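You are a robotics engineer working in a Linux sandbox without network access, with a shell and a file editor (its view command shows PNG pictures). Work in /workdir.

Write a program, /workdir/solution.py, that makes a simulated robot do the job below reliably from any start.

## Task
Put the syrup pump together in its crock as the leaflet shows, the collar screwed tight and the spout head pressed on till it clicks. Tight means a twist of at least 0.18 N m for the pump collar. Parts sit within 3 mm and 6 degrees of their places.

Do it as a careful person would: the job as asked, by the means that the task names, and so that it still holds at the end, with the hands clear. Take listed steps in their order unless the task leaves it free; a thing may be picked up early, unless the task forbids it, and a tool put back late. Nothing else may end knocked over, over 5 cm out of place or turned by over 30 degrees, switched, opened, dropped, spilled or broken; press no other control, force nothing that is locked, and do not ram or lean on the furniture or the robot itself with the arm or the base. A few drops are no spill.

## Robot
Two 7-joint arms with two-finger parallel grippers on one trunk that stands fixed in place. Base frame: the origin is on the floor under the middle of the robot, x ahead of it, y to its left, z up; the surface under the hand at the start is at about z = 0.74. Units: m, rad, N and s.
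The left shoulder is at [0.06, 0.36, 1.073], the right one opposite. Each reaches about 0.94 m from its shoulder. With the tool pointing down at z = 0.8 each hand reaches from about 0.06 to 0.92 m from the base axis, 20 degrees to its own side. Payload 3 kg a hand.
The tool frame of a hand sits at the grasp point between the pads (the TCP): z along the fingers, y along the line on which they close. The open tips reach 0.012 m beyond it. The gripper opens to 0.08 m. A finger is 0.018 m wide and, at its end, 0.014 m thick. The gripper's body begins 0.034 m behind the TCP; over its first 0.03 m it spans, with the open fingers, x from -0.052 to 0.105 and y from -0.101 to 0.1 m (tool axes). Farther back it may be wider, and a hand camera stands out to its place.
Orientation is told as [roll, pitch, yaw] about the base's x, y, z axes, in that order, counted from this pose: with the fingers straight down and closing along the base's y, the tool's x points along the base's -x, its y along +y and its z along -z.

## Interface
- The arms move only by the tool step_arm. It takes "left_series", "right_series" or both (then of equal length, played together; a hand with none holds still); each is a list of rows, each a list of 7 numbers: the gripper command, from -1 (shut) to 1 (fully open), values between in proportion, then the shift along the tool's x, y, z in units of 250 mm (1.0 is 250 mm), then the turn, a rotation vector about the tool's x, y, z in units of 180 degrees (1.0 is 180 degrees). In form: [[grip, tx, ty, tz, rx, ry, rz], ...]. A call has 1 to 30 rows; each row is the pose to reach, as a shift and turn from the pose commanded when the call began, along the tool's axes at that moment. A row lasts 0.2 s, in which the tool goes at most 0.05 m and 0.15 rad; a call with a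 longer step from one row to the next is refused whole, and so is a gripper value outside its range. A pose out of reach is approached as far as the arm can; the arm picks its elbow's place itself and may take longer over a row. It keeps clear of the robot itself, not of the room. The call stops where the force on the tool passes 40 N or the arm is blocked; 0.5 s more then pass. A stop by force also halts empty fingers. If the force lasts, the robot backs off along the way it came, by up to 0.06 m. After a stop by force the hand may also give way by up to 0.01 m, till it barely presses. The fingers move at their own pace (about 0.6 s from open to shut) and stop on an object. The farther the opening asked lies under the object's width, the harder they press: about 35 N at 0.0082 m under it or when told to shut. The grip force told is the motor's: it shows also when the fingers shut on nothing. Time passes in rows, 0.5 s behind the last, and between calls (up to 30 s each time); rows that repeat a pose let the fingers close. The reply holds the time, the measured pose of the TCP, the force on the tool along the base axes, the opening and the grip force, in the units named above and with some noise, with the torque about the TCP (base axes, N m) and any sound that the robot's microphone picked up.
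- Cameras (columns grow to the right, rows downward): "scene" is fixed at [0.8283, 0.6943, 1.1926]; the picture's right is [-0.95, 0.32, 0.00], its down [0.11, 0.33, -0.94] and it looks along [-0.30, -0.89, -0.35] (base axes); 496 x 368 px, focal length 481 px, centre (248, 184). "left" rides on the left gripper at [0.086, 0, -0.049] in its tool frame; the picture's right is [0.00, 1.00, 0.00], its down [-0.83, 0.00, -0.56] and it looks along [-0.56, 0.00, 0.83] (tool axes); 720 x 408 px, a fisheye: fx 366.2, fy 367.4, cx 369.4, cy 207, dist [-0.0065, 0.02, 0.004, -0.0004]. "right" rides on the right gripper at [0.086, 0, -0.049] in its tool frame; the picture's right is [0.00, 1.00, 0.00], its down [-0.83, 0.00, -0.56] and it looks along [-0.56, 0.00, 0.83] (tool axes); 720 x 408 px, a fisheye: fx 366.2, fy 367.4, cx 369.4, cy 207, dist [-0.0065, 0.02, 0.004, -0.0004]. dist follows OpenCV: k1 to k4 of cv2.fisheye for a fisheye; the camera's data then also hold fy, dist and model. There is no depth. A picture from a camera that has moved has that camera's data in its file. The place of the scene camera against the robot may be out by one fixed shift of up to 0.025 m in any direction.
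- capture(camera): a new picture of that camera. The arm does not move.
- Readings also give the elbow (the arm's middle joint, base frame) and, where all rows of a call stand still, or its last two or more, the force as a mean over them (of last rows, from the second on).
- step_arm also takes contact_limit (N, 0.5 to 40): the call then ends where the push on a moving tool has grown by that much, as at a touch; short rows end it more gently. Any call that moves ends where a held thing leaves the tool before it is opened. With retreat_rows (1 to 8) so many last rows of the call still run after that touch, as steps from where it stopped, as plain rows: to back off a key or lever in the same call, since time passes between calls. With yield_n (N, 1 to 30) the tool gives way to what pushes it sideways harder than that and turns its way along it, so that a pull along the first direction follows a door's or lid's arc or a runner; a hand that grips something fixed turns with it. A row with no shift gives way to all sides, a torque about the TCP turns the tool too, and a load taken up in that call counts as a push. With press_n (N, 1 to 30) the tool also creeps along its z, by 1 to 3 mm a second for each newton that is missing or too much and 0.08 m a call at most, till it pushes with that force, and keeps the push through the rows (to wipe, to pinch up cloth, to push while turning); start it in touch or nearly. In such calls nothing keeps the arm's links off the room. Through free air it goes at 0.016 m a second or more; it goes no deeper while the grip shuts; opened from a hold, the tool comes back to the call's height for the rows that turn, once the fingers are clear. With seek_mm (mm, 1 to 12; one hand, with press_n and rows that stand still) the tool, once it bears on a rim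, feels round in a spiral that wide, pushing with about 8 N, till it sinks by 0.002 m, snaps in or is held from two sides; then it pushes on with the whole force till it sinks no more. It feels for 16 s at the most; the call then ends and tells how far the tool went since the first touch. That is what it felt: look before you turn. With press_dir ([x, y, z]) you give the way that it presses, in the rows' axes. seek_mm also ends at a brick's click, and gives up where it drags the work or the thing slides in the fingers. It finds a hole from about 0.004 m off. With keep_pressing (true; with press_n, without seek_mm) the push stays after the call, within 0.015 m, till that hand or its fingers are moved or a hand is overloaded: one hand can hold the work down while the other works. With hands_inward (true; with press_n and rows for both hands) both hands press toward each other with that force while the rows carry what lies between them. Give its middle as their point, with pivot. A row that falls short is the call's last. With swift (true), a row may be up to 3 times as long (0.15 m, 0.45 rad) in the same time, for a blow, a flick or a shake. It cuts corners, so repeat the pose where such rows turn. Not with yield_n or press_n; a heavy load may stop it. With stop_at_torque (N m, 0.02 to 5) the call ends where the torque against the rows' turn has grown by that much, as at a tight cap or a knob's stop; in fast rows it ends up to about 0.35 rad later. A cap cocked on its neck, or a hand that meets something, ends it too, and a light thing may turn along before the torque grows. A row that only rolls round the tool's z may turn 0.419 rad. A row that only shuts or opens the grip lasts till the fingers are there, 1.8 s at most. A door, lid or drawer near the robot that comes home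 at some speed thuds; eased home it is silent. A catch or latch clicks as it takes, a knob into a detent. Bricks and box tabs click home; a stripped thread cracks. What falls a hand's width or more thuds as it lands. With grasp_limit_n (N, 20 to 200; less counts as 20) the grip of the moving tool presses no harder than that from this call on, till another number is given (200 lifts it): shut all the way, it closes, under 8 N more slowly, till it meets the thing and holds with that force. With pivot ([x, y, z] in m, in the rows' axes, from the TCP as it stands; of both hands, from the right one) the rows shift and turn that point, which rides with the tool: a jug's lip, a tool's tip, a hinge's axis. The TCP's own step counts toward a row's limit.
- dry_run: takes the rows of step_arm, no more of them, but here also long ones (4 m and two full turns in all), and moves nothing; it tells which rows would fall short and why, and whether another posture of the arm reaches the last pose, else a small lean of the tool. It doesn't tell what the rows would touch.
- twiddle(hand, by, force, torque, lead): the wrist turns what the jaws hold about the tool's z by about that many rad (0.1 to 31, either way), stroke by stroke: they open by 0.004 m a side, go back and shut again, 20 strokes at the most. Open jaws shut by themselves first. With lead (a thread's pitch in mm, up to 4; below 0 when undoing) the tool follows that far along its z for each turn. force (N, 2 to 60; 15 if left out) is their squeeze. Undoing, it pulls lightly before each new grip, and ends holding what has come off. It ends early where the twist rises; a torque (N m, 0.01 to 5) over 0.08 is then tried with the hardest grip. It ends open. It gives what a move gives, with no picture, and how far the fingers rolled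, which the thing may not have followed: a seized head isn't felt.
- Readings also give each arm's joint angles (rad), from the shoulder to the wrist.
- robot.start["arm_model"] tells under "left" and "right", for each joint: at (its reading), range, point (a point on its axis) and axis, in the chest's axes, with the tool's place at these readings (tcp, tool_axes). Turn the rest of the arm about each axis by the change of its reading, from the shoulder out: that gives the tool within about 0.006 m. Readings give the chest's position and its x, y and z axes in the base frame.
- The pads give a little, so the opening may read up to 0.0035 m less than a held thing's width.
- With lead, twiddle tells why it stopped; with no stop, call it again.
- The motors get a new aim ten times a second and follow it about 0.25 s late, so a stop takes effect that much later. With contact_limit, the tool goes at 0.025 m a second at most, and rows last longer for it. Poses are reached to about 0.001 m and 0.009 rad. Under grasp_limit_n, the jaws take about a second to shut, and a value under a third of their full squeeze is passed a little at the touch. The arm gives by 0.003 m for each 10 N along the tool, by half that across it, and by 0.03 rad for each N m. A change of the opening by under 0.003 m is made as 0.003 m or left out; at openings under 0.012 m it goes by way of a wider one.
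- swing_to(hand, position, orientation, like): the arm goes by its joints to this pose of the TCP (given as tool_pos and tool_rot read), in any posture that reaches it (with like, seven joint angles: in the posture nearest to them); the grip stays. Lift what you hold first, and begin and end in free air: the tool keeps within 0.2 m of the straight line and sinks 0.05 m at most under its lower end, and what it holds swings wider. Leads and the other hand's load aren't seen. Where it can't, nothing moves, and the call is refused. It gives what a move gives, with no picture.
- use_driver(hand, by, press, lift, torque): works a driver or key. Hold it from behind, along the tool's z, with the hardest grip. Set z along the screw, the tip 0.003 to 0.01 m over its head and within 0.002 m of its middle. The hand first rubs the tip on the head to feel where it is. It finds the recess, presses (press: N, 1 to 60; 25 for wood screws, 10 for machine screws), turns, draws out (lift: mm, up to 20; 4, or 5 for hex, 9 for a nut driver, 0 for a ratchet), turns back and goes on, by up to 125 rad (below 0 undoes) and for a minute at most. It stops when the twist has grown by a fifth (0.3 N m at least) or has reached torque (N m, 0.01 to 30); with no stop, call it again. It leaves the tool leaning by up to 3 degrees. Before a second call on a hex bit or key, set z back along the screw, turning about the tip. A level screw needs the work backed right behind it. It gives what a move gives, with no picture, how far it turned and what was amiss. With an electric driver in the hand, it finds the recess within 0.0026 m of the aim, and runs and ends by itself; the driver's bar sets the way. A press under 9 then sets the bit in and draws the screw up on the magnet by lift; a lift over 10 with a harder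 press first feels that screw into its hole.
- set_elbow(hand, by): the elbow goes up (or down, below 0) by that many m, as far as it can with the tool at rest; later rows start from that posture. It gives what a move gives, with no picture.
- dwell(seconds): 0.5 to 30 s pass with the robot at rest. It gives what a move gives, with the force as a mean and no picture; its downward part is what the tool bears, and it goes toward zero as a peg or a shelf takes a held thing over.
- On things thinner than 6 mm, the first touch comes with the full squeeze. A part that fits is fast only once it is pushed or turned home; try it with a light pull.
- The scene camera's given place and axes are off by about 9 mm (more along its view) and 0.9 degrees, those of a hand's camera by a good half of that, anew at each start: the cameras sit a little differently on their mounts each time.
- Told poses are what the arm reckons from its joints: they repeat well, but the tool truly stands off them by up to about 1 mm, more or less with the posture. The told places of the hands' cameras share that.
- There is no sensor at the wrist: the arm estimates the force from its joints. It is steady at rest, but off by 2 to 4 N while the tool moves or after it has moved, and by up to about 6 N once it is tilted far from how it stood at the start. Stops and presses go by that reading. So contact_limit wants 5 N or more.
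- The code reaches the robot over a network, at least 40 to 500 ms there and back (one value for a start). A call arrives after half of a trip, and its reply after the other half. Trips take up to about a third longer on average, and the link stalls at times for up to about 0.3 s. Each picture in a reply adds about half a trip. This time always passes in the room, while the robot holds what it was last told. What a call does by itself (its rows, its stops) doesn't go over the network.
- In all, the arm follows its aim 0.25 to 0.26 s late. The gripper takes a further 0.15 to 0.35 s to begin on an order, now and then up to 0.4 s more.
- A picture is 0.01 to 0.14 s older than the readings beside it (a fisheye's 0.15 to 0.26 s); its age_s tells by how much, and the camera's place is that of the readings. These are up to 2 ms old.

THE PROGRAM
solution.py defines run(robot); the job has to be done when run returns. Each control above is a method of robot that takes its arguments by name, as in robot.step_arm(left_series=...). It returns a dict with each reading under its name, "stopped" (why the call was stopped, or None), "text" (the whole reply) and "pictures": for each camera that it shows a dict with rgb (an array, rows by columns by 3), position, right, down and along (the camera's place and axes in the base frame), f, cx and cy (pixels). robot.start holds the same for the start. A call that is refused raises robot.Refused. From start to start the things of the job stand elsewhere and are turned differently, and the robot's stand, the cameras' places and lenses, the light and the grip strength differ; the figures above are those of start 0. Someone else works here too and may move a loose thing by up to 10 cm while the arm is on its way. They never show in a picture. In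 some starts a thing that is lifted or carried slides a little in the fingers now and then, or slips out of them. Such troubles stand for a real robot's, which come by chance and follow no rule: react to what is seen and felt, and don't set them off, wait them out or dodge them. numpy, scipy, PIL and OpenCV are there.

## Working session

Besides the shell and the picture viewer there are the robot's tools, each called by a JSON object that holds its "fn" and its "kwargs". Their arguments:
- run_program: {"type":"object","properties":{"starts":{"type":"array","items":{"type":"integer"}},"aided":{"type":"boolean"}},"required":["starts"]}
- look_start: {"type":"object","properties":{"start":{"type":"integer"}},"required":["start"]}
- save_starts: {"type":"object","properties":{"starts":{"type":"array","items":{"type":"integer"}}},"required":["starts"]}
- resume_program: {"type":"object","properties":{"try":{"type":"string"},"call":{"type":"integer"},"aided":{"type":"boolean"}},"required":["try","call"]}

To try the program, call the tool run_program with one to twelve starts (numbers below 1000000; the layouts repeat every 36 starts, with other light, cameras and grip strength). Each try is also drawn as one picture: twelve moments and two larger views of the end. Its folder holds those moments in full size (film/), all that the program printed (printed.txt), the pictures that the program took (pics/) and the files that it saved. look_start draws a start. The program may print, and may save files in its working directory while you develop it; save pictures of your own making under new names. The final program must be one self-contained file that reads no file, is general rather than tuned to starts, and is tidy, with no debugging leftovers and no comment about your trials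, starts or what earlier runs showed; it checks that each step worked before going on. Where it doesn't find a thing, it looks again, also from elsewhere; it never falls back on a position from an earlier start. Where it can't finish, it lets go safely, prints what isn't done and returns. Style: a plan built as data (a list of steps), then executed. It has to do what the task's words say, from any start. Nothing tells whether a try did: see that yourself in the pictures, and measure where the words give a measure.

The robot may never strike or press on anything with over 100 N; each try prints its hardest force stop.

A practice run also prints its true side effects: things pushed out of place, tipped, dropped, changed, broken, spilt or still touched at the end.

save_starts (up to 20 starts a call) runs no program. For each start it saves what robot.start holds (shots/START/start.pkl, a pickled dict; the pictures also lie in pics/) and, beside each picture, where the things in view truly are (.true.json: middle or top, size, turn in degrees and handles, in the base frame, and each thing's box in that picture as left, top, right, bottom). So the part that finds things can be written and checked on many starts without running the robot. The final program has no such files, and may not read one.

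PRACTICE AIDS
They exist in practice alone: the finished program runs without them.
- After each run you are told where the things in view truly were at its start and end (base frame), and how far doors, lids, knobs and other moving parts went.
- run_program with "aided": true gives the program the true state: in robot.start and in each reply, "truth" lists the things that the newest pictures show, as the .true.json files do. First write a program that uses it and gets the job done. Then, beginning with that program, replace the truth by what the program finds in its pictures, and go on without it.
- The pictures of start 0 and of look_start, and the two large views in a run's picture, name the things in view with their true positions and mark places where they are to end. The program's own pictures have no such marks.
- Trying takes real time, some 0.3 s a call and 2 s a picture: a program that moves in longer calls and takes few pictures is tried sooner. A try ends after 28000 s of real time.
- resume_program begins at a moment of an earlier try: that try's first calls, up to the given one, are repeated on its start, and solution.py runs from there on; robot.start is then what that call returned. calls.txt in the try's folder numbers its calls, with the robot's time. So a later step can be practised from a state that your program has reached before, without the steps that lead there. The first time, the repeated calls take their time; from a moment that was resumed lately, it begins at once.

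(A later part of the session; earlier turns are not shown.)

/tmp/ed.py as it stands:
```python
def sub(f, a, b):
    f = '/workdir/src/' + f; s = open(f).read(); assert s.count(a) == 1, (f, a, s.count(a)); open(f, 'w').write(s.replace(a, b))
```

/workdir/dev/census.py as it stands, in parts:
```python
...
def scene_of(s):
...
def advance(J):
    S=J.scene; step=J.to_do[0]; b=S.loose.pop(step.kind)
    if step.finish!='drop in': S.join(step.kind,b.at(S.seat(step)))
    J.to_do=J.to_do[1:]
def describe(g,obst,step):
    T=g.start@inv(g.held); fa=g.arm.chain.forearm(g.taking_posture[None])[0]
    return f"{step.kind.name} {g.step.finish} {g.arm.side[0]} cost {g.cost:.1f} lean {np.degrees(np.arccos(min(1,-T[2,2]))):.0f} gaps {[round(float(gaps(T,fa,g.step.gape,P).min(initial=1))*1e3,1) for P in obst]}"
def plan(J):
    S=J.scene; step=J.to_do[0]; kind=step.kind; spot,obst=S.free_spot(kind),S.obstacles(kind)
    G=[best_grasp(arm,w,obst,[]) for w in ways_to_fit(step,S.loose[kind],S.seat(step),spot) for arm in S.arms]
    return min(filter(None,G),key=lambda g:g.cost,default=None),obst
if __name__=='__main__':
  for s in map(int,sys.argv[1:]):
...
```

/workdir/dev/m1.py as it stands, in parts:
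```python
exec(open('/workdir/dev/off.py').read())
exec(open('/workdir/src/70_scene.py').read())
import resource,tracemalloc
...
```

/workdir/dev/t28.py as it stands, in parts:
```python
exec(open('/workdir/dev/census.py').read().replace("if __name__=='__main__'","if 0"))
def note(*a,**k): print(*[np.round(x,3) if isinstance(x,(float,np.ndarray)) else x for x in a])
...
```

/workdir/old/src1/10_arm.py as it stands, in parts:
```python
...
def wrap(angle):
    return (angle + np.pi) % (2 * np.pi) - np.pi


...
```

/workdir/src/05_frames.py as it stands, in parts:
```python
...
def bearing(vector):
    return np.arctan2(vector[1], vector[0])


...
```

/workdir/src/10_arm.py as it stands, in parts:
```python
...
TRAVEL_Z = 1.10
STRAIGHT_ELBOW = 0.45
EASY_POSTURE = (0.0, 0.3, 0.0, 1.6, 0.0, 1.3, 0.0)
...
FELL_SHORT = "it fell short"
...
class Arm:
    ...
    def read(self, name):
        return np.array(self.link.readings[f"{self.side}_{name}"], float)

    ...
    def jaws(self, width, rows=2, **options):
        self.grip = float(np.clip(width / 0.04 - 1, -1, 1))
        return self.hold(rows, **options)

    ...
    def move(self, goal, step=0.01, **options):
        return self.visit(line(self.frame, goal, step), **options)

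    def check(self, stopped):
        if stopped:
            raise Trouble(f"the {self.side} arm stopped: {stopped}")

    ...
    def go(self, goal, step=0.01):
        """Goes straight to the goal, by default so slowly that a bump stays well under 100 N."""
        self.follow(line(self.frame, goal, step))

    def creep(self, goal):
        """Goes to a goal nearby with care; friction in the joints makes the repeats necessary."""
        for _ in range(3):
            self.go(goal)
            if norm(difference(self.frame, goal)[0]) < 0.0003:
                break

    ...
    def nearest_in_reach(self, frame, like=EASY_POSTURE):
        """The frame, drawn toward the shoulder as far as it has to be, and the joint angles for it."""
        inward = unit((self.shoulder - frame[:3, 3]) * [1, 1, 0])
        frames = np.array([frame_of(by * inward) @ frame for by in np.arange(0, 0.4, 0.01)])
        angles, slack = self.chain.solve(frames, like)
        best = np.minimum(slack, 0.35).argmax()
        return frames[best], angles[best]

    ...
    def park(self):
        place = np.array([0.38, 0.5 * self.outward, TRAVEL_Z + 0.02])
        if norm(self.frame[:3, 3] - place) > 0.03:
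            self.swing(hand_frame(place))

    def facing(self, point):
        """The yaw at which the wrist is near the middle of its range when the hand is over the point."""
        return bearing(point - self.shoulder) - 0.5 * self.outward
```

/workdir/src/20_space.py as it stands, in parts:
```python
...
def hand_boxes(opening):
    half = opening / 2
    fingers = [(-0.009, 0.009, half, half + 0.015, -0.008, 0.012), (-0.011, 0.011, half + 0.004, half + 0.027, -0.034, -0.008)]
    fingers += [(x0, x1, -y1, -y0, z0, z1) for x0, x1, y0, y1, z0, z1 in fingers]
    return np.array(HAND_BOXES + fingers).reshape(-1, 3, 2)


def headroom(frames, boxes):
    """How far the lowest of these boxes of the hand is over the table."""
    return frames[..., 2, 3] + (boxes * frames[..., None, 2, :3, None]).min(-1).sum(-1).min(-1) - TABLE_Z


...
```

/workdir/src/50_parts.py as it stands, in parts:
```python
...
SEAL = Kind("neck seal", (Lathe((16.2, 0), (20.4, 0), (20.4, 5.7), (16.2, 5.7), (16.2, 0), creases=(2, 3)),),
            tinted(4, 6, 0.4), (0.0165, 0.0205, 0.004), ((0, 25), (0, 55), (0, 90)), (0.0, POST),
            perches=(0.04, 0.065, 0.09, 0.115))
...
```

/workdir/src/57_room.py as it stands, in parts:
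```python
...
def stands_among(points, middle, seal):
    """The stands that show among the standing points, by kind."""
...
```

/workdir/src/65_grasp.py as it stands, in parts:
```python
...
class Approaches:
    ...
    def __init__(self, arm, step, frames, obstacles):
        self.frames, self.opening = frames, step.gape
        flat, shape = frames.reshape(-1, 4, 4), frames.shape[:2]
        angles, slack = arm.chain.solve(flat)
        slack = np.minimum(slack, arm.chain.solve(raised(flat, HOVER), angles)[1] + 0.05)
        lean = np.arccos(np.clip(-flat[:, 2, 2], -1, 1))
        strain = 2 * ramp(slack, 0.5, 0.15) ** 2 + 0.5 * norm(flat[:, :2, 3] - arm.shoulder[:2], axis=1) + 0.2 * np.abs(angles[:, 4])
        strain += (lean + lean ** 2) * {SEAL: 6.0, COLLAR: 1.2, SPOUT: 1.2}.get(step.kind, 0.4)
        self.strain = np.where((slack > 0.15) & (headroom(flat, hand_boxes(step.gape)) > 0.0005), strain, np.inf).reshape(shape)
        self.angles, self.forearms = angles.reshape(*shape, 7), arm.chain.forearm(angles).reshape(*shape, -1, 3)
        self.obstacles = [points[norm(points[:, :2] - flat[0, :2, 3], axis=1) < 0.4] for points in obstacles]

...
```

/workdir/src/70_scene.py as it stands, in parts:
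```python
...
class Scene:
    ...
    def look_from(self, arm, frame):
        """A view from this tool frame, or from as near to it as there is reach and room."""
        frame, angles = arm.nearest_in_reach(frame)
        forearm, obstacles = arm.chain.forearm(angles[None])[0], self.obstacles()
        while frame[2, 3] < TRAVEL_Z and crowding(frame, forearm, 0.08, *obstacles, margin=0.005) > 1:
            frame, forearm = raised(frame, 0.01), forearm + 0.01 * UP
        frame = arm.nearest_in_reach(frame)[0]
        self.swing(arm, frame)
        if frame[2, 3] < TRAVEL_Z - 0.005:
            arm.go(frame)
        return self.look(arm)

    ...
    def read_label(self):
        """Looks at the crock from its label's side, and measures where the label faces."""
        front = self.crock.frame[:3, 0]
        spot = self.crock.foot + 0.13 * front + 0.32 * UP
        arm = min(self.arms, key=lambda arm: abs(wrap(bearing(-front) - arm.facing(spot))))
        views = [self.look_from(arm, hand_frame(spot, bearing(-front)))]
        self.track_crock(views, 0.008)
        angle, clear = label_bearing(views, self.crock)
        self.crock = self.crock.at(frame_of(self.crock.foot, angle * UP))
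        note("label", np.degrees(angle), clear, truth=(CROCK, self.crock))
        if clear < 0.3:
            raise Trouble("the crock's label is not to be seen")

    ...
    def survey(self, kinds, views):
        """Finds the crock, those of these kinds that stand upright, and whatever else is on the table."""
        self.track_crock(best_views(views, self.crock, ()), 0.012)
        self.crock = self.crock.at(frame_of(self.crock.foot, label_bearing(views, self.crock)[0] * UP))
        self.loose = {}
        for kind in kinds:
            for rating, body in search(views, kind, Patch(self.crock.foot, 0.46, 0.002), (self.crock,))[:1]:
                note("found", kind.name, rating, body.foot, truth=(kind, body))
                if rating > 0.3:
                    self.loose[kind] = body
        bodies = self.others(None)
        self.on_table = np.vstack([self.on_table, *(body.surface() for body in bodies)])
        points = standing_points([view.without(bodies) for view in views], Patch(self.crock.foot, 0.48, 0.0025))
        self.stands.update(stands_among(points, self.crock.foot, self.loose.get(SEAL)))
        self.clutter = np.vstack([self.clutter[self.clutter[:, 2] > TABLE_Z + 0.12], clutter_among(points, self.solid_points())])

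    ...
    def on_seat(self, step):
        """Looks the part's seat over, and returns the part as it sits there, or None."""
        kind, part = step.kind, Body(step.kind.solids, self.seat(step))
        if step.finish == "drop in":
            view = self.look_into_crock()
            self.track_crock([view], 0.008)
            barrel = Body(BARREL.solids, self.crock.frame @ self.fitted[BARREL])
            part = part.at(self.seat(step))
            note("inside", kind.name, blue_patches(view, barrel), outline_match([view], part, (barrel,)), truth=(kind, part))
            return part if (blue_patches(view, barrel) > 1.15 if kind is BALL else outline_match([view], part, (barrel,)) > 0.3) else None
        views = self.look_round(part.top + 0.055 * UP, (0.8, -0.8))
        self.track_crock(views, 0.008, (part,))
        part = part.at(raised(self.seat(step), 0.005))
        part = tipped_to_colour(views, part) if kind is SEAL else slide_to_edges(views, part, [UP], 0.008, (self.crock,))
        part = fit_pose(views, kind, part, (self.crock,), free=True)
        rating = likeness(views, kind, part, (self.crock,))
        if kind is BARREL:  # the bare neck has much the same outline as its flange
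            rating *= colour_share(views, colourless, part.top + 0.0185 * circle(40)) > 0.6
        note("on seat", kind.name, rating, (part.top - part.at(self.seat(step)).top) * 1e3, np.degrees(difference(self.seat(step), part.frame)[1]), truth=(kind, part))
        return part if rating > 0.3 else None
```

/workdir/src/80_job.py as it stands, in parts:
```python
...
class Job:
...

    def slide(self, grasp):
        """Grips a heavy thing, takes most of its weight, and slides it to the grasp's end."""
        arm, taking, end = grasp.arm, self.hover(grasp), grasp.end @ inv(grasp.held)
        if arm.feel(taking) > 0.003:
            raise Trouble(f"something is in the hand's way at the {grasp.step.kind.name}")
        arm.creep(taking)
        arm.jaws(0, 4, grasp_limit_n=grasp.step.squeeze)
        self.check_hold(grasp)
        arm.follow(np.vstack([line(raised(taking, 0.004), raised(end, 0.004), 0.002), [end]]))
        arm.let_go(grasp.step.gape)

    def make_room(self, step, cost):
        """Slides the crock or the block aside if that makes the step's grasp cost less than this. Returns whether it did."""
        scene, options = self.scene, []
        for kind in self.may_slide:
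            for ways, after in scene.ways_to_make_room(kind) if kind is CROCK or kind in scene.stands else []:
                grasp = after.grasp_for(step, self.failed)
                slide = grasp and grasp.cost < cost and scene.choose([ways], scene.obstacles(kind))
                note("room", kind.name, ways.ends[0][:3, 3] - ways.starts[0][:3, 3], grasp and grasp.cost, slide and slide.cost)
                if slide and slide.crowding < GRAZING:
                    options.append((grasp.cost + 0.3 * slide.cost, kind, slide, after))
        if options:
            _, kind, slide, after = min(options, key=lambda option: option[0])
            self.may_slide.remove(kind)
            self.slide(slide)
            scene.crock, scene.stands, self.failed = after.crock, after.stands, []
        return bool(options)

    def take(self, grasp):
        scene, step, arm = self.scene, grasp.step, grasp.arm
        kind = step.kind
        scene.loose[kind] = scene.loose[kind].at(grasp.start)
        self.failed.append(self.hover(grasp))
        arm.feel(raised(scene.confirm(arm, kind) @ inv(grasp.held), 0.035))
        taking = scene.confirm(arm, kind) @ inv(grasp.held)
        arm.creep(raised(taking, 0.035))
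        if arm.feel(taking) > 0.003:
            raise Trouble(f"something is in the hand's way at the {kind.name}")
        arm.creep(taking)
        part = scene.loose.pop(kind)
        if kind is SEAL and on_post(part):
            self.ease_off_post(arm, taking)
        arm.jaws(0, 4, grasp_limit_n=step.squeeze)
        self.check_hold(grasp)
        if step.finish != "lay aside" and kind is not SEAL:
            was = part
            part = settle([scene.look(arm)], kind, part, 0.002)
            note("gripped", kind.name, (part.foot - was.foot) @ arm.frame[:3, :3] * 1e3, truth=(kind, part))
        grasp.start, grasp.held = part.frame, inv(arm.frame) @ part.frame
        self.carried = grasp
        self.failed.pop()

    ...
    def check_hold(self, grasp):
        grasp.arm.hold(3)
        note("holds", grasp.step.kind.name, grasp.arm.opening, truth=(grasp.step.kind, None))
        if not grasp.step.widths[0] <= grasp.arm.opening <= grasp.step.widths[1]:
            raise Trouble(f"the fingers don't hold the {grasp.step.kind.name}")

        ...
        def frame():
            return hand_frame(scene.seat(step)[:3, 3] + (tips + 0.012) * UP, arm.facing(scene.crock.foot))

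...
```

```bash
cd /workdir && cat > /tmp/e.py <<'E'
exec(open('dev/ed.py').read())
sub('10_arm.py','''STRAIGHT_ELBOW =''','''PARKED = np.array([0.38, 0.5, TRAVEL_Z + 0.02])  # for the left hand
STRAIGHT_ELBOW =''')
sub('10_arm.py','''        place = np.array([0.38, 0.5 * self.outward, TRAVEL_Z + 0.02])
''','''        place = PARKED * [1, self.outward, 1]
''')
sub('10_arm.py','''    def facing(self, point):''','''    def clear_of_other(self, points):
        """Whether the hand can work at these points while the other one is parked."""
        return norm(points[..., :2] - PARKED[:2] * [1, -self.outward], axis=-1) > 0.32

    def facing(self, point):''')
sub('10_arm.py','''"""The frame, drawn toward the shoulder as far as it has to be, and''','''"""The frame, shifted toward the shoulder or away from it as far as it has to be, and''')
sub('10_arm.py','for by in np.arange(0, 0.4, 0.01)])','for by in sorted(0.01 * np.arange(-12, 40), key=abs)])')
sub('65_grasp.py','''        self.strain = np.where((slack > 0.15) & (headroom(flat, hand_boxes(step.gape)) > 0.0005), strain, np.inf).reshape(shape)
''','''        possible = (slack > 0.15) & (headroom(flat, hand_boxes(step.gape)) > 0.0005) & arm.clear_of_other(flat[:, :3, 3])
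        self.strain = np.where(possible, strain, np.inf).reshape(shape)
''')
sub('70_scene.py','''        if frame[2, 3] < TRAVEL_Z - 0.005:
            arm.go(frame)
''','''        stopped = frame[2, 3] < TRAVEL_Z - 0.005 and arm.move(frame)
        arm.check(stopped != FELL_SHORT and stopped)
''')
sub('70_scene.py','key=lambda arm: abs(wrap(bearing(-front) - arm.facing(spot))))','key=lambda arm: (not arm.clear_of_other(spot), abs(wrap(bearing(-front) - arm.facing(spot)))))')
sub('70_scene.py','''        self.stands.update(stands_among(points, self.crock.foot, self.loose.get(SEAL)))
''','''        for stand, body in stands_among(points, self.crock.foot, self.loose.get(SEAL)).items():
            if stand not in self.stands or norm(body.foot - self.stands[stand].foot) > 0.025:  # the first survey is the most exact
                self.stands[stand] = body
''')
sub('70_scene.py','(barrel,)) > 0.3) else None','(barrel,)) > 0.18) else None')
sub('80_job.py','def slide(self, grasp):','def slide(self, kind, grasp):')
sub('80_job.py','''at the {grasp.step.kind.name}")
        arm.creep(taking)
        arm.jaws(0, 4, grasp_limit_n=grasp.step.squeeze)
        self.check_hold(grasp)
''','''at the {kind.name}")
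        arm.creep(taking)
        arm.jaws(0, 4, grasp_limit_n=grasp.step.squeeze)
        self.check_hold(grasp)
        self.may_slide.remove(kind)
''')
sub('80_job.py','''            self.may_slide.remove(kind)
            self.slide(slide)
''','''            self.slide(kind, slide)
''')
E
python3 /tmp/e.py && dev/b.sh && OMP_NUM_THREADS=1 python3 - <<'E'
exec(open('/workdir/dev/census.py').read().replace("if __name__=='__main__'","if 0"))
J=scene_of(32)
while J.to_do:
    g,obst=plan(J); print(describe(g,obst,J.to_do[0]),g.taking_posture.round(2)); advance(J)
E
```

```text
neck seal lay aside l cost 6.2 lean 11 gaps [4.1, 317.3] [-0.16  0.2   0.    2.86  0.57  0.26 -2.92]
barrel push home l cost 0.6 lean 6 gaps [1000.0, 294.4] [-0.57  0.12  0.    2.55  0.    0.57 -3.14]
ball drop in l cost 2.2 lean 0 gaps [10.3, 288.6] [-0.07  0.33  0.    2.79 -0.    0.02 -0.45]
spring drop in l cost 0.8 lean 0 gaps [19.9, 26.9] [-0.01  0.5   0.    2.21 -0.    0.43 -2.  ]
plunger set down l cost 0.6 lean 0 gaps [20.3, 237.9] [-0.14  0.27  0.    2.61 -0.    0.26 -0.94]
collar screw tight l cost 2.7 lean 29 gaps [31.2, 353.1] [ 0.52  0.25  0.    2.71 -0.02  0.68 -0.01]
portion ring set down l cost 1.5 lean 6 gaps [18.2, 322.0] [ 0.49  0.4   0.    2.56 -0.18  0.28 -0.33]
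spout head click on l cost 4.9 lean 34 gaps [7.7, 306.4] [ 0.2   0.26  0.    2.77 -0.18  0.72 -3.18]
```

{"fn": "run_program", "kwargs": {"starts": [10,32,0,11,15,4], "aided": true}}

```text
start 10: the program ran to its end; ended at 1650 s after 853 calls; force stops 0; side effects: none; picture: runs/065_start10/film.png
truly, at the start (base frame, m): neck seal middle [0.602, 0.139, 0.759], turned -106.0 degrees; pump barrel middle [0.816, 0.297, 0.796], turned -104.0 degrees; valve ball middle [0.868, 0.153, 0.748], turned 16.0 degrees; pump spring middle [0.586, -0.171, 0.765], turned 116.0 degrees; pump plunger middle [0.705, -0.09, 0.779], turned -172.0 degrees; portion ring middle [0.369, -0.079, 0.747], turned 4.0 degrees; pump collar middle [0.462, -0.141, 0.752], turned 58.0 degrees; spout head middle [0.491, 0.045, 0.755], turned -79.0 degrees; syrup pump leaflet middle [0.858, -0.215, 0.873], turned -129.0 degrees; valve rest middle [0.61, 0.169, 0.75], turned -106.0 degrees; syrup crock middle [0.601, -0.035, 0.809], turned -135.0 degrees; drying block middle [0.76, 0.095, 0.765], turned -135.0 degrees
truly, at the end (base frame, m): pump plunger middle [0.601, -0.032, 0.89], turned -93.0 degrees; portion ring middle [0.601, -0.032, 0.899], turned -169.0 degrees; pump collar middle [0.6, -0.032, 0.879], turned 43.0 degrees; spout head middle [0.583, -0.011, 0.932], turned -140.0 degrees
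[293|517|v46] TROUBLE the ball is not to be seen || T [0.868, 0.153, 0.748] tilt 0 yaw 16.0 z [0.74, 0.756]
[409|744|v67] TROUBLE room had to be made at the ball || T [0.868, 0.153, 0.748] tilt 0 yaw 16.0 z [0.74, 0.756]
The pump is put together, the collar is tight and the spout head has clicked.
cpu 79 calls 853 views 133

start 32: the program ran to its end; ended at 1318 s after 625 calls; force stops 0; side effects: none; picture: runs/065_start32/film.png
truly, at the start (base frame, m): neck seal middle [0.354, 0.425, 0.759], turned -88.0 degrees; pump barrel middle [0.426, 0.595, 0.796], turned 123.0 degrees; valve ball middle [0.418, 0.386, 0.748], turned -7.0 degrees; pump spring middle [0.607, 0.363, 0.765], turned -47.0 degrees; pump plunger middle [0.486, 0.422, 0.779], turned 37.0 degrees; portion ring middle [0.428, 0.16, 0.747], turned 93.0 degrees; pump collar middle [0.31, 0.218, 0.752], turned -16.0 degrees; spout head middle [0.33, 0.331, 0.755], turned 104.0 degrees; valve rest middle [0.353, 0.457, 0.75], turned -88.0 degrees; syrup crock middle [0.5, 0.3, 0.809], turned -90.0 degrees; drying block middle [0.549, 0.489, 0.765], turned -105.0 degrees; syrup pump leaflet middle [0.787, 0.338, 0.873], turned -77.0 degrees
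truly, at the end (base frame, m): pump plunger middle [0.499, 0.301, 0.89], turned -8.0 degrees; portion ring middle [0.499, 0.3, 0.899], turned 139.0 degrees; pump collar middle [0.499, 0.3, 0.879], turned -20.0 degrees; spout head middle [0.526, 0.293, 0.932], turned 73.0 degrees; valve rest middle [0.353, 0.454, 0.75], turned -84.0 degrees; syrup crock middle [0.499, 0.3, 0.809], turned -85.0 degrees; drying block middle [0.549, 0.489, 0.765], turned -105.0 degrees
The pump is put together, the collar is tight and the spout head has clicked.
cpu 44 calls 625 views 91

start 0: the program ran to its end; ended at 1188 s after 731 calls; force stops 8, the hardest at 51 N; side effects: sy seal on the floor; picture: runs/065_start0/film.png
truly, at the start (base frame, m): neck seal middle [0.568, 0.063, 0.759], turned -125.0 degrees; pump barrel middle [0.878, 0.013, 0.796], turned -125.0 degrees; valve ball middle [0.709, 0.101, 0.748], turned 151.0 degrees; pump spring middle [0.726, 0.143, 0.765], turned 23.0 degrees; pump plunger middle [0.737, -0.151, 0.779], turned -150.0 degrees; portion ring middle [0.45, -0.054, 0.747], turned 19.0 degrees; pump collar middle [0.492, -0.152, 0.752], turned -26.0 degrees; spout head middle [0.37, -0.149, 0.755], turned -152.0 degrees; valve rest middle [0.587, 0.089, 0.75], turned -125.0 degrees; syrup crock middle [0.601, -0.106, 0.809], turned -135.0 degrees
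truly, at the end (base frame, m): pump barrel middle [0.878, 0.013, 0.796], turned -125.0 degrees; valve ball middle [0.709, 0.101, 0.748], turned 151.0 degrees; pump spring middle [0.726, 0.143, 0.765], turned 23.0 degrees; pump plunger middle [0.737, -0.151, 0.779], turned -150.0 degrees; portion ring middle [0.45, -0.054, 0.747], turned 19.0 degrees; pump collar middle [0.492, -0.152, 0.752], turned -26.0 degrees; spout head middle [0.37, -0.149, 0.755], turned -152.0 degrees
[133|213|v27] TROUBLE the fingers don't hold the neck seal || T [-0.968, 0.687, 0.003] tilt 180 yaw -56.0 z [0.0, 0.006]
[213|345|v44] TROUBLE the right arm stopped: stopped in row 18 (right hand): the force on the tool passed its limit at 50 N (the readings are from after the stop); the commanded pose is now the measur
[314|520|v65] TROUBLE the right arm stopped: stopped in row 15 (right hand): the force on the tool passed its limit at 40 N (the readings are from after the stop); the commanded pose is now the measur
[389|640|v81] TROUBLE the right arm stopped: stopped in row 15 (right hand): the force on the tool passed its limit at 40 N (the readings are from after the stop); the commanded pose is now the measur
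[464|755|v97] TROUBLE the right arm stopped: stopped in row 15 (right hand): the force on the tool passed its limit at 40 N (the readings are from after the stop); the commanded pose is now the measur
[544|883|v114] TROUBLE the right arm stopped: stopped in row 18 (right hand): the force on the tool passed its limit at 51 N (the readings are from after the stop); the commanded pose is now the measu
[645|1054|v135] TROUBLE the right arm stopped: stopped in row 18 (right hand): the force on the tool passed its limit at 46 N (the readings are from after the stop); the commanded pose is now the meas
[725|1178|v152] TROUBLE the right arm stopped: stopped in row 15 (right hand): the force on the tool passed its limit at 40 N (the readings are from after the stop); the commanded pose is now the meas
too many
cpu 147 calls 731 views 153

start 11: the program ran to its end; ended at 1478 s after 756 calls; force stops 0; side effects: none; picture: runs/065_start11/film.png
truly, at the start (base frame, m): neck seal middle [0.552, 0.03, 0.759], turned -120.0 degrees; pump barrel middle [0.744, 0.281, 0.796], turned -80.0 degrees; valve ball middle [0.493, 0.186, 0.748], turned -55.0 degrees; pump spring middle [0.579, 0.251, 0.765], turned 97.0 degrees; pump plunger middle [0.547, -0.06, 0.779], turned -84.0 degrees; portion ring middle [0.452, 0.065, 0.747], turned -145.0 degrees; pump collar middle [0.465, -0.169, 0.752], turned 163.0 degrees; spout head middle [0.53, -0.338, 0.755], turned 81.0 degrees; syrup crock middle [0.65, -0.1, 0.809], turned -90.0 degrees; valve rest middle [0.568, 0.058, 0.75], turned -120.0 degrees; drying block middle [0.67, 0.105, 0.765], turned -90.0 degrees; syrup pump leaflet middle [0.924, -0.182, 0.873], turned -80.0 degrees; teal muesli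 card middle [0.512, 0.415, 0.771], turned -90.0 degrees; orange granola card middle [0.468, 0.415, 0.771], turned -90.0 degrees; card holder middle [0.49, 0.415, 0.751], turned -90.0 degrees; hopper seal middle [0.608, 0.416, 0.747], turned -90.0 degrees
truly, at the end (base frame, m): neck seal middle [0.649, -0.099, 0.879], turned -16.0 degrees; pump barrel middle [0.65, -0.099, 0.829], turned -128.0 degrees; pump plunger middle [0.65, -0.099, 0.89], turned 169.0 degrees; portion ring middle [0.65, -0.098, 0.899], turned -152.0 degrees; pump collar middle [0.65, -0.099, 0.879], turned -101.0 degrees; spout head middle [0.622, -0.098, 0.932], turned -91.0 degrees; orange granola card middle [0.468, 0.415, 0.771], turned -90.0 degrees; teal muesli card middle [0.512, 0.415, 0.771], turned -90.0 degrees; wheel knob middle [0.5, 0.528, 0.75], turned -90.0 degrees; card holder middle [0.49, 0.415, 0.751], turned -90.0 degrees; paddle wheel middle [0.499, 0.61, 0.759], turned -90.0 degrees; wheel housing middle [0.608, 0.508, 0.77], turned -90.0 degrees; dispenser chute middle [0.608, 0.6, 0.758], turned -90.0 degrees; hopper seal middle [0.608, 0.416, 0.747], turned -90.0 degrees
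[445|805|v67] TROUBLE the collar is not where it was || T [0.539, -0.111, 0.752] tilt 0 yaw 166.0 z [0.74, 0.764]
The pump is put together, the collar is tight and the spout head has clicked.
cpu 58 calls 756 views 115

start 15: the program ran to its end; ended at 1274 s after 661 calls; force stops 0; side effects: none; picture: runs/065_start15/film.png
truly, at the start (base frame, m): neck seal middle [0.594, 0.115, 0.759], turned -144.0 degrees; pump barrel middle [0.832, 0.009, 0.796], turned -172.0 degrees; valve ball middle [0.667, 0.284, 0.748], turned 116.0 degrees; pump spring middle [0.873, 0.062, 0.765], turned 120.0 degrees; pump plunger middle [0.662, -0.109, 0.779], turned 60.0 degrees; portion ring middle [0.509, 0.045, 0.747], turned -83.0 degrees; pump collar middle [0.573, -0.163, 0.752], turned -50.0 degrees; spout head middle [0.378, 0.006, 0.755], turned 142.0 degrees; syrup crock middle [0.601, -0.035, 0.809], turned -135.0 degrees; syrup pump leaflet middle [0.744, -0.277, 0.873], turned -139.0 degrees; valve rest middle [0.62, 0.134, 0.75], turned -144.0 degrees; orange granola card middle [0.837, 0.457, 0.771], turned -135.0 degrees; teal muesli card middle [0.868, 0.426, 0.771], turned -135.0 degrees; card holder middle [0.852, 0.442, 0.751], turned -135.0 degrees; drying block middle [0.76, 0.095, 0.765], turned -135.0 degrees
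truly, at the end (base frame, m): pump plunger middle [0.6, -0.032, 0.89], turned -75.0 degrees; portion ring middle [0.6, -0.031, 0.899], turned 128.0 degrees; pump collar middle [0.6, -0.032, 0.879], turned 139.0 degrees; spout head middle [0.582, -0.011, 0.932], turned -139.0 degrees
The pump is put together, the collar is tight and the spout head has clicked.
cpu 48 calls 661 views 91

start 4: the program ran to its end; ended at 1596 s after 797 calls; force stops 1, the hardest at 40 N; side effects: none; picture: runs/065_start4/film.png
truly, at the start (base frame, m): neck seal middle [0.489, 0.115, 0.759], turned -79.0 degrees; pump barrel middle [0.47, 0.351, 0.796], turned 50.0 degrees; valve ball middle [0.524, -0.119, 0.748], turned -144.0 degrees; pump spring middle [0.581, -0.089, 0.765], turned 151.0 degrees; pump plunger middle [0.411, 0.086, 0.779], turned -30.0 degrees; portion ring middle [0.451, -0.214, 0.747], turned -31.0 degrees; pump collar middle [0.428, 0.009, 0.752], turned -13.0 degrees; spout head middle [0.544, -0.242, 0.755], turned -88.0 degrees; drying block middle [0.57, 0.205, 0.765], turned -90.0 degrees; valve rest middle [0.483, 0.146, 0.75], turned -79.0 degrees; syrup crock middle [0.55, 0.0, 0.809], turned -90.0 degrees; hopper seal middle [0.508, 0.516, 0.747], turned -90.0 degrees; teal muesli card middle [0.412, 0.515, 0.771], turned -90.0 degrees; syrup pump leaflet middle [0.854, 0.028, 0.873], turned -83.0 degrees; hopper lid middle [0.626, 0.558, 0.754], turned -90.0 degrees; orange granola card middle [0.368, 0.515, 0.771], turned -90.0 degrees
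truly, at the end (base frame, m): pump plunger middle [0.551, 0.0, 0.89], turned 22.0 degrees; portion ring middle [0.55, 0.0, 0.899], turned -1.0 degrees; pump collar middle [0.55, 0.0, 0.879], turned -64.0 degrees; spout head middle [0.523, 0.0, 0.932], turned -91.0 degrees; orange granola card middle [0.368, 0.515, 0.771], turned -90.0 degrees; teal muesli card middle [0.412, 0.515, 0.771], turned -90.0 degrees; card holder middle [0.39, 0.515, 0.751], turned -90.0 degrees; wheel housing middle [0.508, 0.608, 0.77], turned -90.0 degrees; wheel knob middle [0.4, 0.628, 0.75], turned -90.0 degrees; hopper seal middle [0.508, 0.516, 0.747], turned -90.0 degrees; paddle wheel middle [0.399, 0.71, 0.759], turned -90.0 degrees; dispenser chute middle [0.508, 0.7, 0.758], turned -90.0 degrees; clear hopper middle [0.622, 0.685, 0.792], turned -90.0 degrees; hopper lid middle [0.626, 0.558, 0.754], turned -90.0 degrees
[135|227|v27] TROUBLE the fingers don't hold the neck seal || T [0.489, 0.114, 0.763] tilt 24 yaw -72.0 z [0.749, 0.777]
The pump is put together, the collar is tight and the spout head has clicked.
cpu 82 calls 797 views 119
```

```bash
cd /workdir; wc -l src/*.py; cat src/00_head.py src/05_frames.py src/10_arm.py
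```

```text
   18 src/00_head.py
   54 src/05_frames.py
  214 src/10_arm.py
   65 src/20_space.py
  109 src/30_view.py
  220 src/40_shape.py
   78 src/50_parts.py
  184 src/55_find.py
   87 src/57_room.py
   38 src/60_plan.py
  157 src/65_grasp.py
  258 src/70_scene.py
  361 src/80_job.py
 1843 total
"""Assembles the syrup pump in its crock, in the order that the leaflet shows."""
from copy import copy
from dataclasses import dataclass, replace
from functools import cached_property, lru_cache

import cv2
import numpy as np
from numpy.linalg import inv, norm
from scipy import ndimage
from scipy.spatial import Delaunay, cKDTree
from scipy.spatial.transform import Rotation

UP = np.array([0.0, 0.0, 1.0])
TABLE_Z = 0.74


class Trouble(Exception):
    """Something didn't go as planned."""
# ---------------------------------------------------------------- frames


def frame_of(shift=(0, 0, 0), turn=(0, 0, 0)):
    """A frame is a 4 x 4 matrix; turn is a rotation vector."""
    frame = np.eye(4)
    frame[:3, :3] = cv2.Rodrigues(np.array(turn, float))[0]
    frame[:3, 3] = shift
    return frame


def frame_with(origin, axes):
    return frame_of(origin, Rotation.from_matrix(np.transpose(axes)).as_rotvec())


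def hand_frame(point, yaw=0.0, pitch=0.0, roll=0.0):
    """The tool frame at a point. Without angles the fingers point down and the camera is on the near side."""
    return frame_with(point, Rotation.from_euler("xyz", [roll, pitch, yaw]).apply(np.diag([-1.0, 1.0, -1.0])))


def raised(frame, by):
    return frame_of(by * UP) @ frame


def carry(frame, points):
    return points @ frame[:3, :3].T + frame[:3, 3]


def difference(start, end):
    """The shift, in base axes, and the turn, in the start's axes, that lead from one frame to the other."""
    return end[:3, 3] - start[:3, 3], Rotation.from_matrix(start[:3, :3].T @ end[:3, :3]).as_rotvec()


def line(start, end, step):
    """Up to 30 frames, about step apart, that lead straight from one frame to the other."""
    shift, turn = difference(start, end)
    count = int(min(30, np.ceil(max(norm(shift) / step, norm(turn) / 0.12, 1))))
    return np.array([frame_of(share * shift) @ start @ frame_of(turn=share * turn) for share in np.arange(1, count + 1) / count])


def unit(vectors):
    return vectors / (norm(vectors, axis=-1, keepdims=True) + 1e-12)


def wrap(angle):
    return (angle + np.pi) % (2 * np.pi) - np.pi


def bearing(vector):
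    return np.arctan2(vector[1], vector[0])


def ramp(values, zero, one):
    return np.clip((values - zero) / (one - zero), 0, 1)
# ---------------------------------------------------------------- arms

TRAVEL_Z = 1.10
PARKED = np.array([0.38, 0.5, TRAVEL_Z + 0.02])  # for the left hand
STRAIGHT_ELBOW = 0.45
EASY_POSTURE = (0.0, 0.3, 0.0, 1.6, 0.0, 1.3, 0.0)
TOUCH = 6.0
FELL_SHORT = "it fell short"
SLIPPED = "left the tool"


class Chain:
    """An arm's joints. The third is kept at zero, which keeps the elbow up."""

    def __init__(self, model, chest):
        self.at = np.array(model["at"])
        self.low, self.high = np.array(model["range"]).T
        self.low[3] = STRAIGHT_ELBOW
        self.points = carry(chest, np.array(model["point"]))
        self.axes = unit(np.array(model["axis"])) @ chest[:3, :3].T
        self.outward = np.sign(self.points[0, 1])
        self.tool = chest @ frame_with(model["tcp"], model["tool_axes"])

    def place(self, angles):
        """For each row of angles: the joints' points, their axes, and the tool frame."""
        moved, joint = np.tile(np.eye(4), (2, len(angles), 1, 1))
        points, axes = [], []
        for point, axis, turns in zip(self.points, self.axes, (angles - self.at).T):
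            points.append(moved[:, :3, :3] @ point + moved[:, :3, 3])
            axes.append(moved[:, :3, :3] @ axis)
            joint[:, :3, :3] = Rotation.from_rotvec(turns[:, None] * axis).as_matrix()
            joint[:, :3, 3] = point - joint[:, :3, :3] @ point
            moved = moved @ joint
        return np.stack(points, 1), np.stack(axes, 1), moved @ self.tool

    def forearm(self, angles):
        """For each row of angles: the corners of the forearm's middle line, which bends round the wrist's inner side."""
        points, axes, _ = self.place(angles)
        wrist = points[:, 5]
        knuckle = points[:, 6] + axes[:, 6] * ((wrist - points[:, 6]) * axes[:, 6]).sum(1, keepdims=True)
        bend, root = wrist - 0.076 * self.outward * axes[:, 5], wrist + 0.25 * self.outward * axes[:, 4]
        return np.stack([knuckle, wrist, bend, root, points[:, 3]], 1)

    def solve(self, frames, like=EASY_POSTURE):
        """For each tool frame: the joint angles, and how far the tightest of them is from its end (-1 if out of reach)."""
        angles = np.broadcast_to(like, (len(frames), 7)) * [1, 1, 0, 1, 1, 1, 0]
        for _ in range(16):
            points, axes, tool = self.place(angles)
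            miss = np.hstack([frames[:, :3, 3] - tool[:, :3, 3], 0.3 * (frames[:, :3, 2] - tool[:, :3, 2])])
            slopes = np.dstack([np.cross(axes, tool[:, None, :3, 3] - points), 0.3 * np.cross(axes, tool[:, None, :3, 2])])
            slopes[:, [2, 6]] = 0
            change = np.linalg.solve(slopes @ slopes.transpose(0, 2, 1) + 1e-4 * np.eye(7), slopes @ miss[..., None])[..., 0]
            angles = np.clip(angles + 0.5 * change / np.maximum(np.abs(change).max(1, keepdims=True), 0.5), self.low, self.high)
        now, wanted = tool[:, :3, 0], frames[:, :3, 0]
        roll = np.arctan2((np.cross(now, wanted) * axes[:, 6]).sum(1), (now * wanted).sum(1))
        middle = (self.low[6] + self.high[6]) / 2
        angles[:, 6] = middle + wrap(roll - middle)
        slack = np.minimum(angles - self.low, self.high - angles).min(1)
        return angles, np.where(norm(miss, axis=1) < 0.001, slack, -1.0)


class Link:
    """Calls the robot and keeps its newest readings."""

    def __init__(self, robot):
        self.robot = robot
        self.readings = dict(robot.start)

    def call(self, control, **arguments):
        reply = getattr(self.robot, control)(**arguments)
        self.readings.update(reply)
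        return reply


class Arm:
    """Moves one hand to tool frames given in the base frame."""

    def __init__(self, link, side):
        self.link, self.side = link, side
        chest = frame_with(link.readings["chest position"], link.readings["chest axes"])
        self.chain = Chain(link.readings["arm_model"][side], chest)
        self.shoulder, self.outward = self.chain.points[0], self.chain.outward
        self.grip = 1.0
        self.mount = np.eye(4)  # where the camera truly sits, from where it is told to

    def read(self, name):
        return np.array(self.link.readings[f"{self.side}_{name}"], float)

    @property
    def frame(self):
        return hand_frame(self.read("tool_pos"), *self.read("tool_rot")[::-1])

    @property
    def opening(self):
        return float(self.read("opening"))

    def play(self, steps, **options):
        """Plays shifts and turns along the tool's axes, one pair a row."""
        rows = [[self.grip, *map(float, np.divide(shift, 0.25)), *map(float, np.divide(turn, np.pi))] for shift, turn in steps]
        return self.link.call("step_arm", **{f"{self.side}_series": rows}, **options)

    def hold(self, rows=2, **options):
        return self.play([(np.zeros(3), np.zeros(3))] * rows, **options)

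    def jaws(self, width, rows=2, **options):
        self.grip = float(np.clip(width / 0.04 - 1, -1, 1))
        return self.hold(rows, **options)

    def visit(self, frames, **options):
        """Goes through the frames, one a row. Returns why it didn't get to the last, or None."""
        start = self.frame
        moves = [difference(start, frame) for frame in frames]
        stopped = self.play([(shift @ start[:3, :3], turn) for shift, turn in moves], **options)["stopped"]
        shift, turn = difference(self.frame, frames[-1])
        return stopped or (FELL_SHORT if norm(shift) > 0.008 or norm(turn) > 0.06 else None)

    def move(self, goal, step=0.01, **options):
        return self.visit(line(self.frame, goal, step), **options)

    def check(self, stopped):
        if stopped:
            raise Trouble(f"the {self.side} arm stopped: {stopped}")

    def follow(self, frames):
        for first in range(0, len(frames), 30):
            part = frames[first:first + 30]
            stopped = self.visit(part)
            self.check(self.move(part[-1]) if stopped == FELL_SHORT else stopped)

    def go(self, goal, step=0.01):
        """Goes straight to the goal, by default so slowly that a bump stays well under 100 N."""
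        self.follow(line(self.frame, goal, step))

    def creep(self, goal):
        """Goes to a goal nearby with care; friction in the joints makes the repeats necessary."""
        for _ in range(3):
            self.go(goal)
            if norm(difference(self.frame, goal)[0]) < 0.0003:
                break

    def feel(self, goal, near=0.002, force=TOUCH):
        """Goes toward the goal till it is that near or something is in the way, and returns how far is left."""
        left, progress = norm(difference(self.frame, goal)[0]), np.inf
        while left > near and progress > 0.0025:
            shift = difference(self.frame, goal)[0]
            stopped = self.move(frame_of(shift * (min(0.06 / left, 1) - 1)) @ goal, step=0.002, contact_limit=force)
            self.check(SLIPPED in (stopped or "") and stopped)
            progress = left - norm(difference(self.frame, goal)[0])
            left -= progress
        return left

    def press(self, force, rows=8):
        return self.hold(rows, press_n=force, press_dir=(-UP @ self.frame[:3, :3]).tolist())

    def let_go(self, width):
        self.move(raised(self.frame, 0.001))
        self.jaws(width, 3)
        self.move(self.frame @ frame_of(-0.015 * UP), step=0.005)
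        self.go(raised(self.frame, 0.045))

    def nearest_in_reach(self, frame, like=EASY_POSTURE):
        """The frame, shifted toward the shoulder or away from it as far as it has to be, and the joint angles for it."""
        inward = unit((self.shoulder - frame[:3, 3]) * [1, 1, 0])
        frames = np.array([frame_of(by * inward) @ frame for by in sorted(0.01 * np.arange(-12, 40), key=abs)])
        angles, slack = self.chain.solve(frames, like)
        best = np.minimum(slack, 0.35).argmax()
        return frames[best], angles[best]

    def overhead(self, frame, like):
        return self.nearest_in_reach(raised(frame, max(TRAVEL_Z - frame[2, 3], 0)), like)

    def rise(self):
        if self.frame[2, 3] < TRAVEL_Z - 0.03:
            self.go(self.overhead(self.frame, self.read("joint angles"))[0], step=0.035)

    def arc(self, start, end, like):
        """Tool frames, one a row, and their forearms, on a level way along which the joints turn evenly."""
        now = self.read("joint angles")
        first, last = self.chain.solve(start[None], now)[0][0], self.chain.solve(end[None], like)[0][0]
        first[6] = now[6] + wrap(first[6] - now[6])
        angles = np.linspace(first, last, 300)
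        frames = self.chain.place(angles)[2]
        frames[:, 2, 3] = np.linspace(start[2, 3], end[2, 3], len(frames))
        frames[-1] = end
        moves = [difference(*pair) for pair in zip(frames, frames[1:])]
        time = np.cumsum([0] + [max(norm(shift) / 0.04, norm(turn) / 0.12) for shift, turn in moves])
        rows = np.minimum(np.searchsorted(time, np.linspace(0, time[-1], int(time[-1]) + 2)[1:]), len(frames) - 1)
        rows[-1] = len(frames) - 1
        return frames[rows], self.chain.forearm(angles[rows])

    def swing(self, goal, like=EASY_POSTURE):
        """Rises, and swings over the things on the table till it is over the goal."""
        self.rise()
        above, angles = self.overhead(goal, like)
        roll_pitch_yaw = Rotation.from_matrix(above[:3, :3] @ hand_frame(np.zeros(3))[:3, :3]).as_euler("xyz")
        try:
            self.check(self.link.call("swing_to", hand=self.side, position=above[:3, 3].tolist(),
                                      orientation=roll_pitch_yaw.tolist(), like=angles.tolist())["stopped"])
        except self.link.robot.Refused:
            note("swing refused")
            self.follow(self.arc(self.frame, above, angles)[0])

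    def park(self):
        place = PARKED * [1, self.outward, 1]
        if norm(self.frame[:3, 3] - place) > 0.03:
            self.swing(hand_frame(place))

    def clear_of_other(self, points):
        """Whether the hand can work at these points while the other one is parked."""
        return norm(points[..., :2] - PARKED[:2] * [1, -self.outward], axis=-1) > 0.32

    def facing(self, point):
        """The yaw at which the wrist is near the middle of its range when the hand is over the point."""
        return bearing(point - self.shoulder) - 0.5 * self.outward
```

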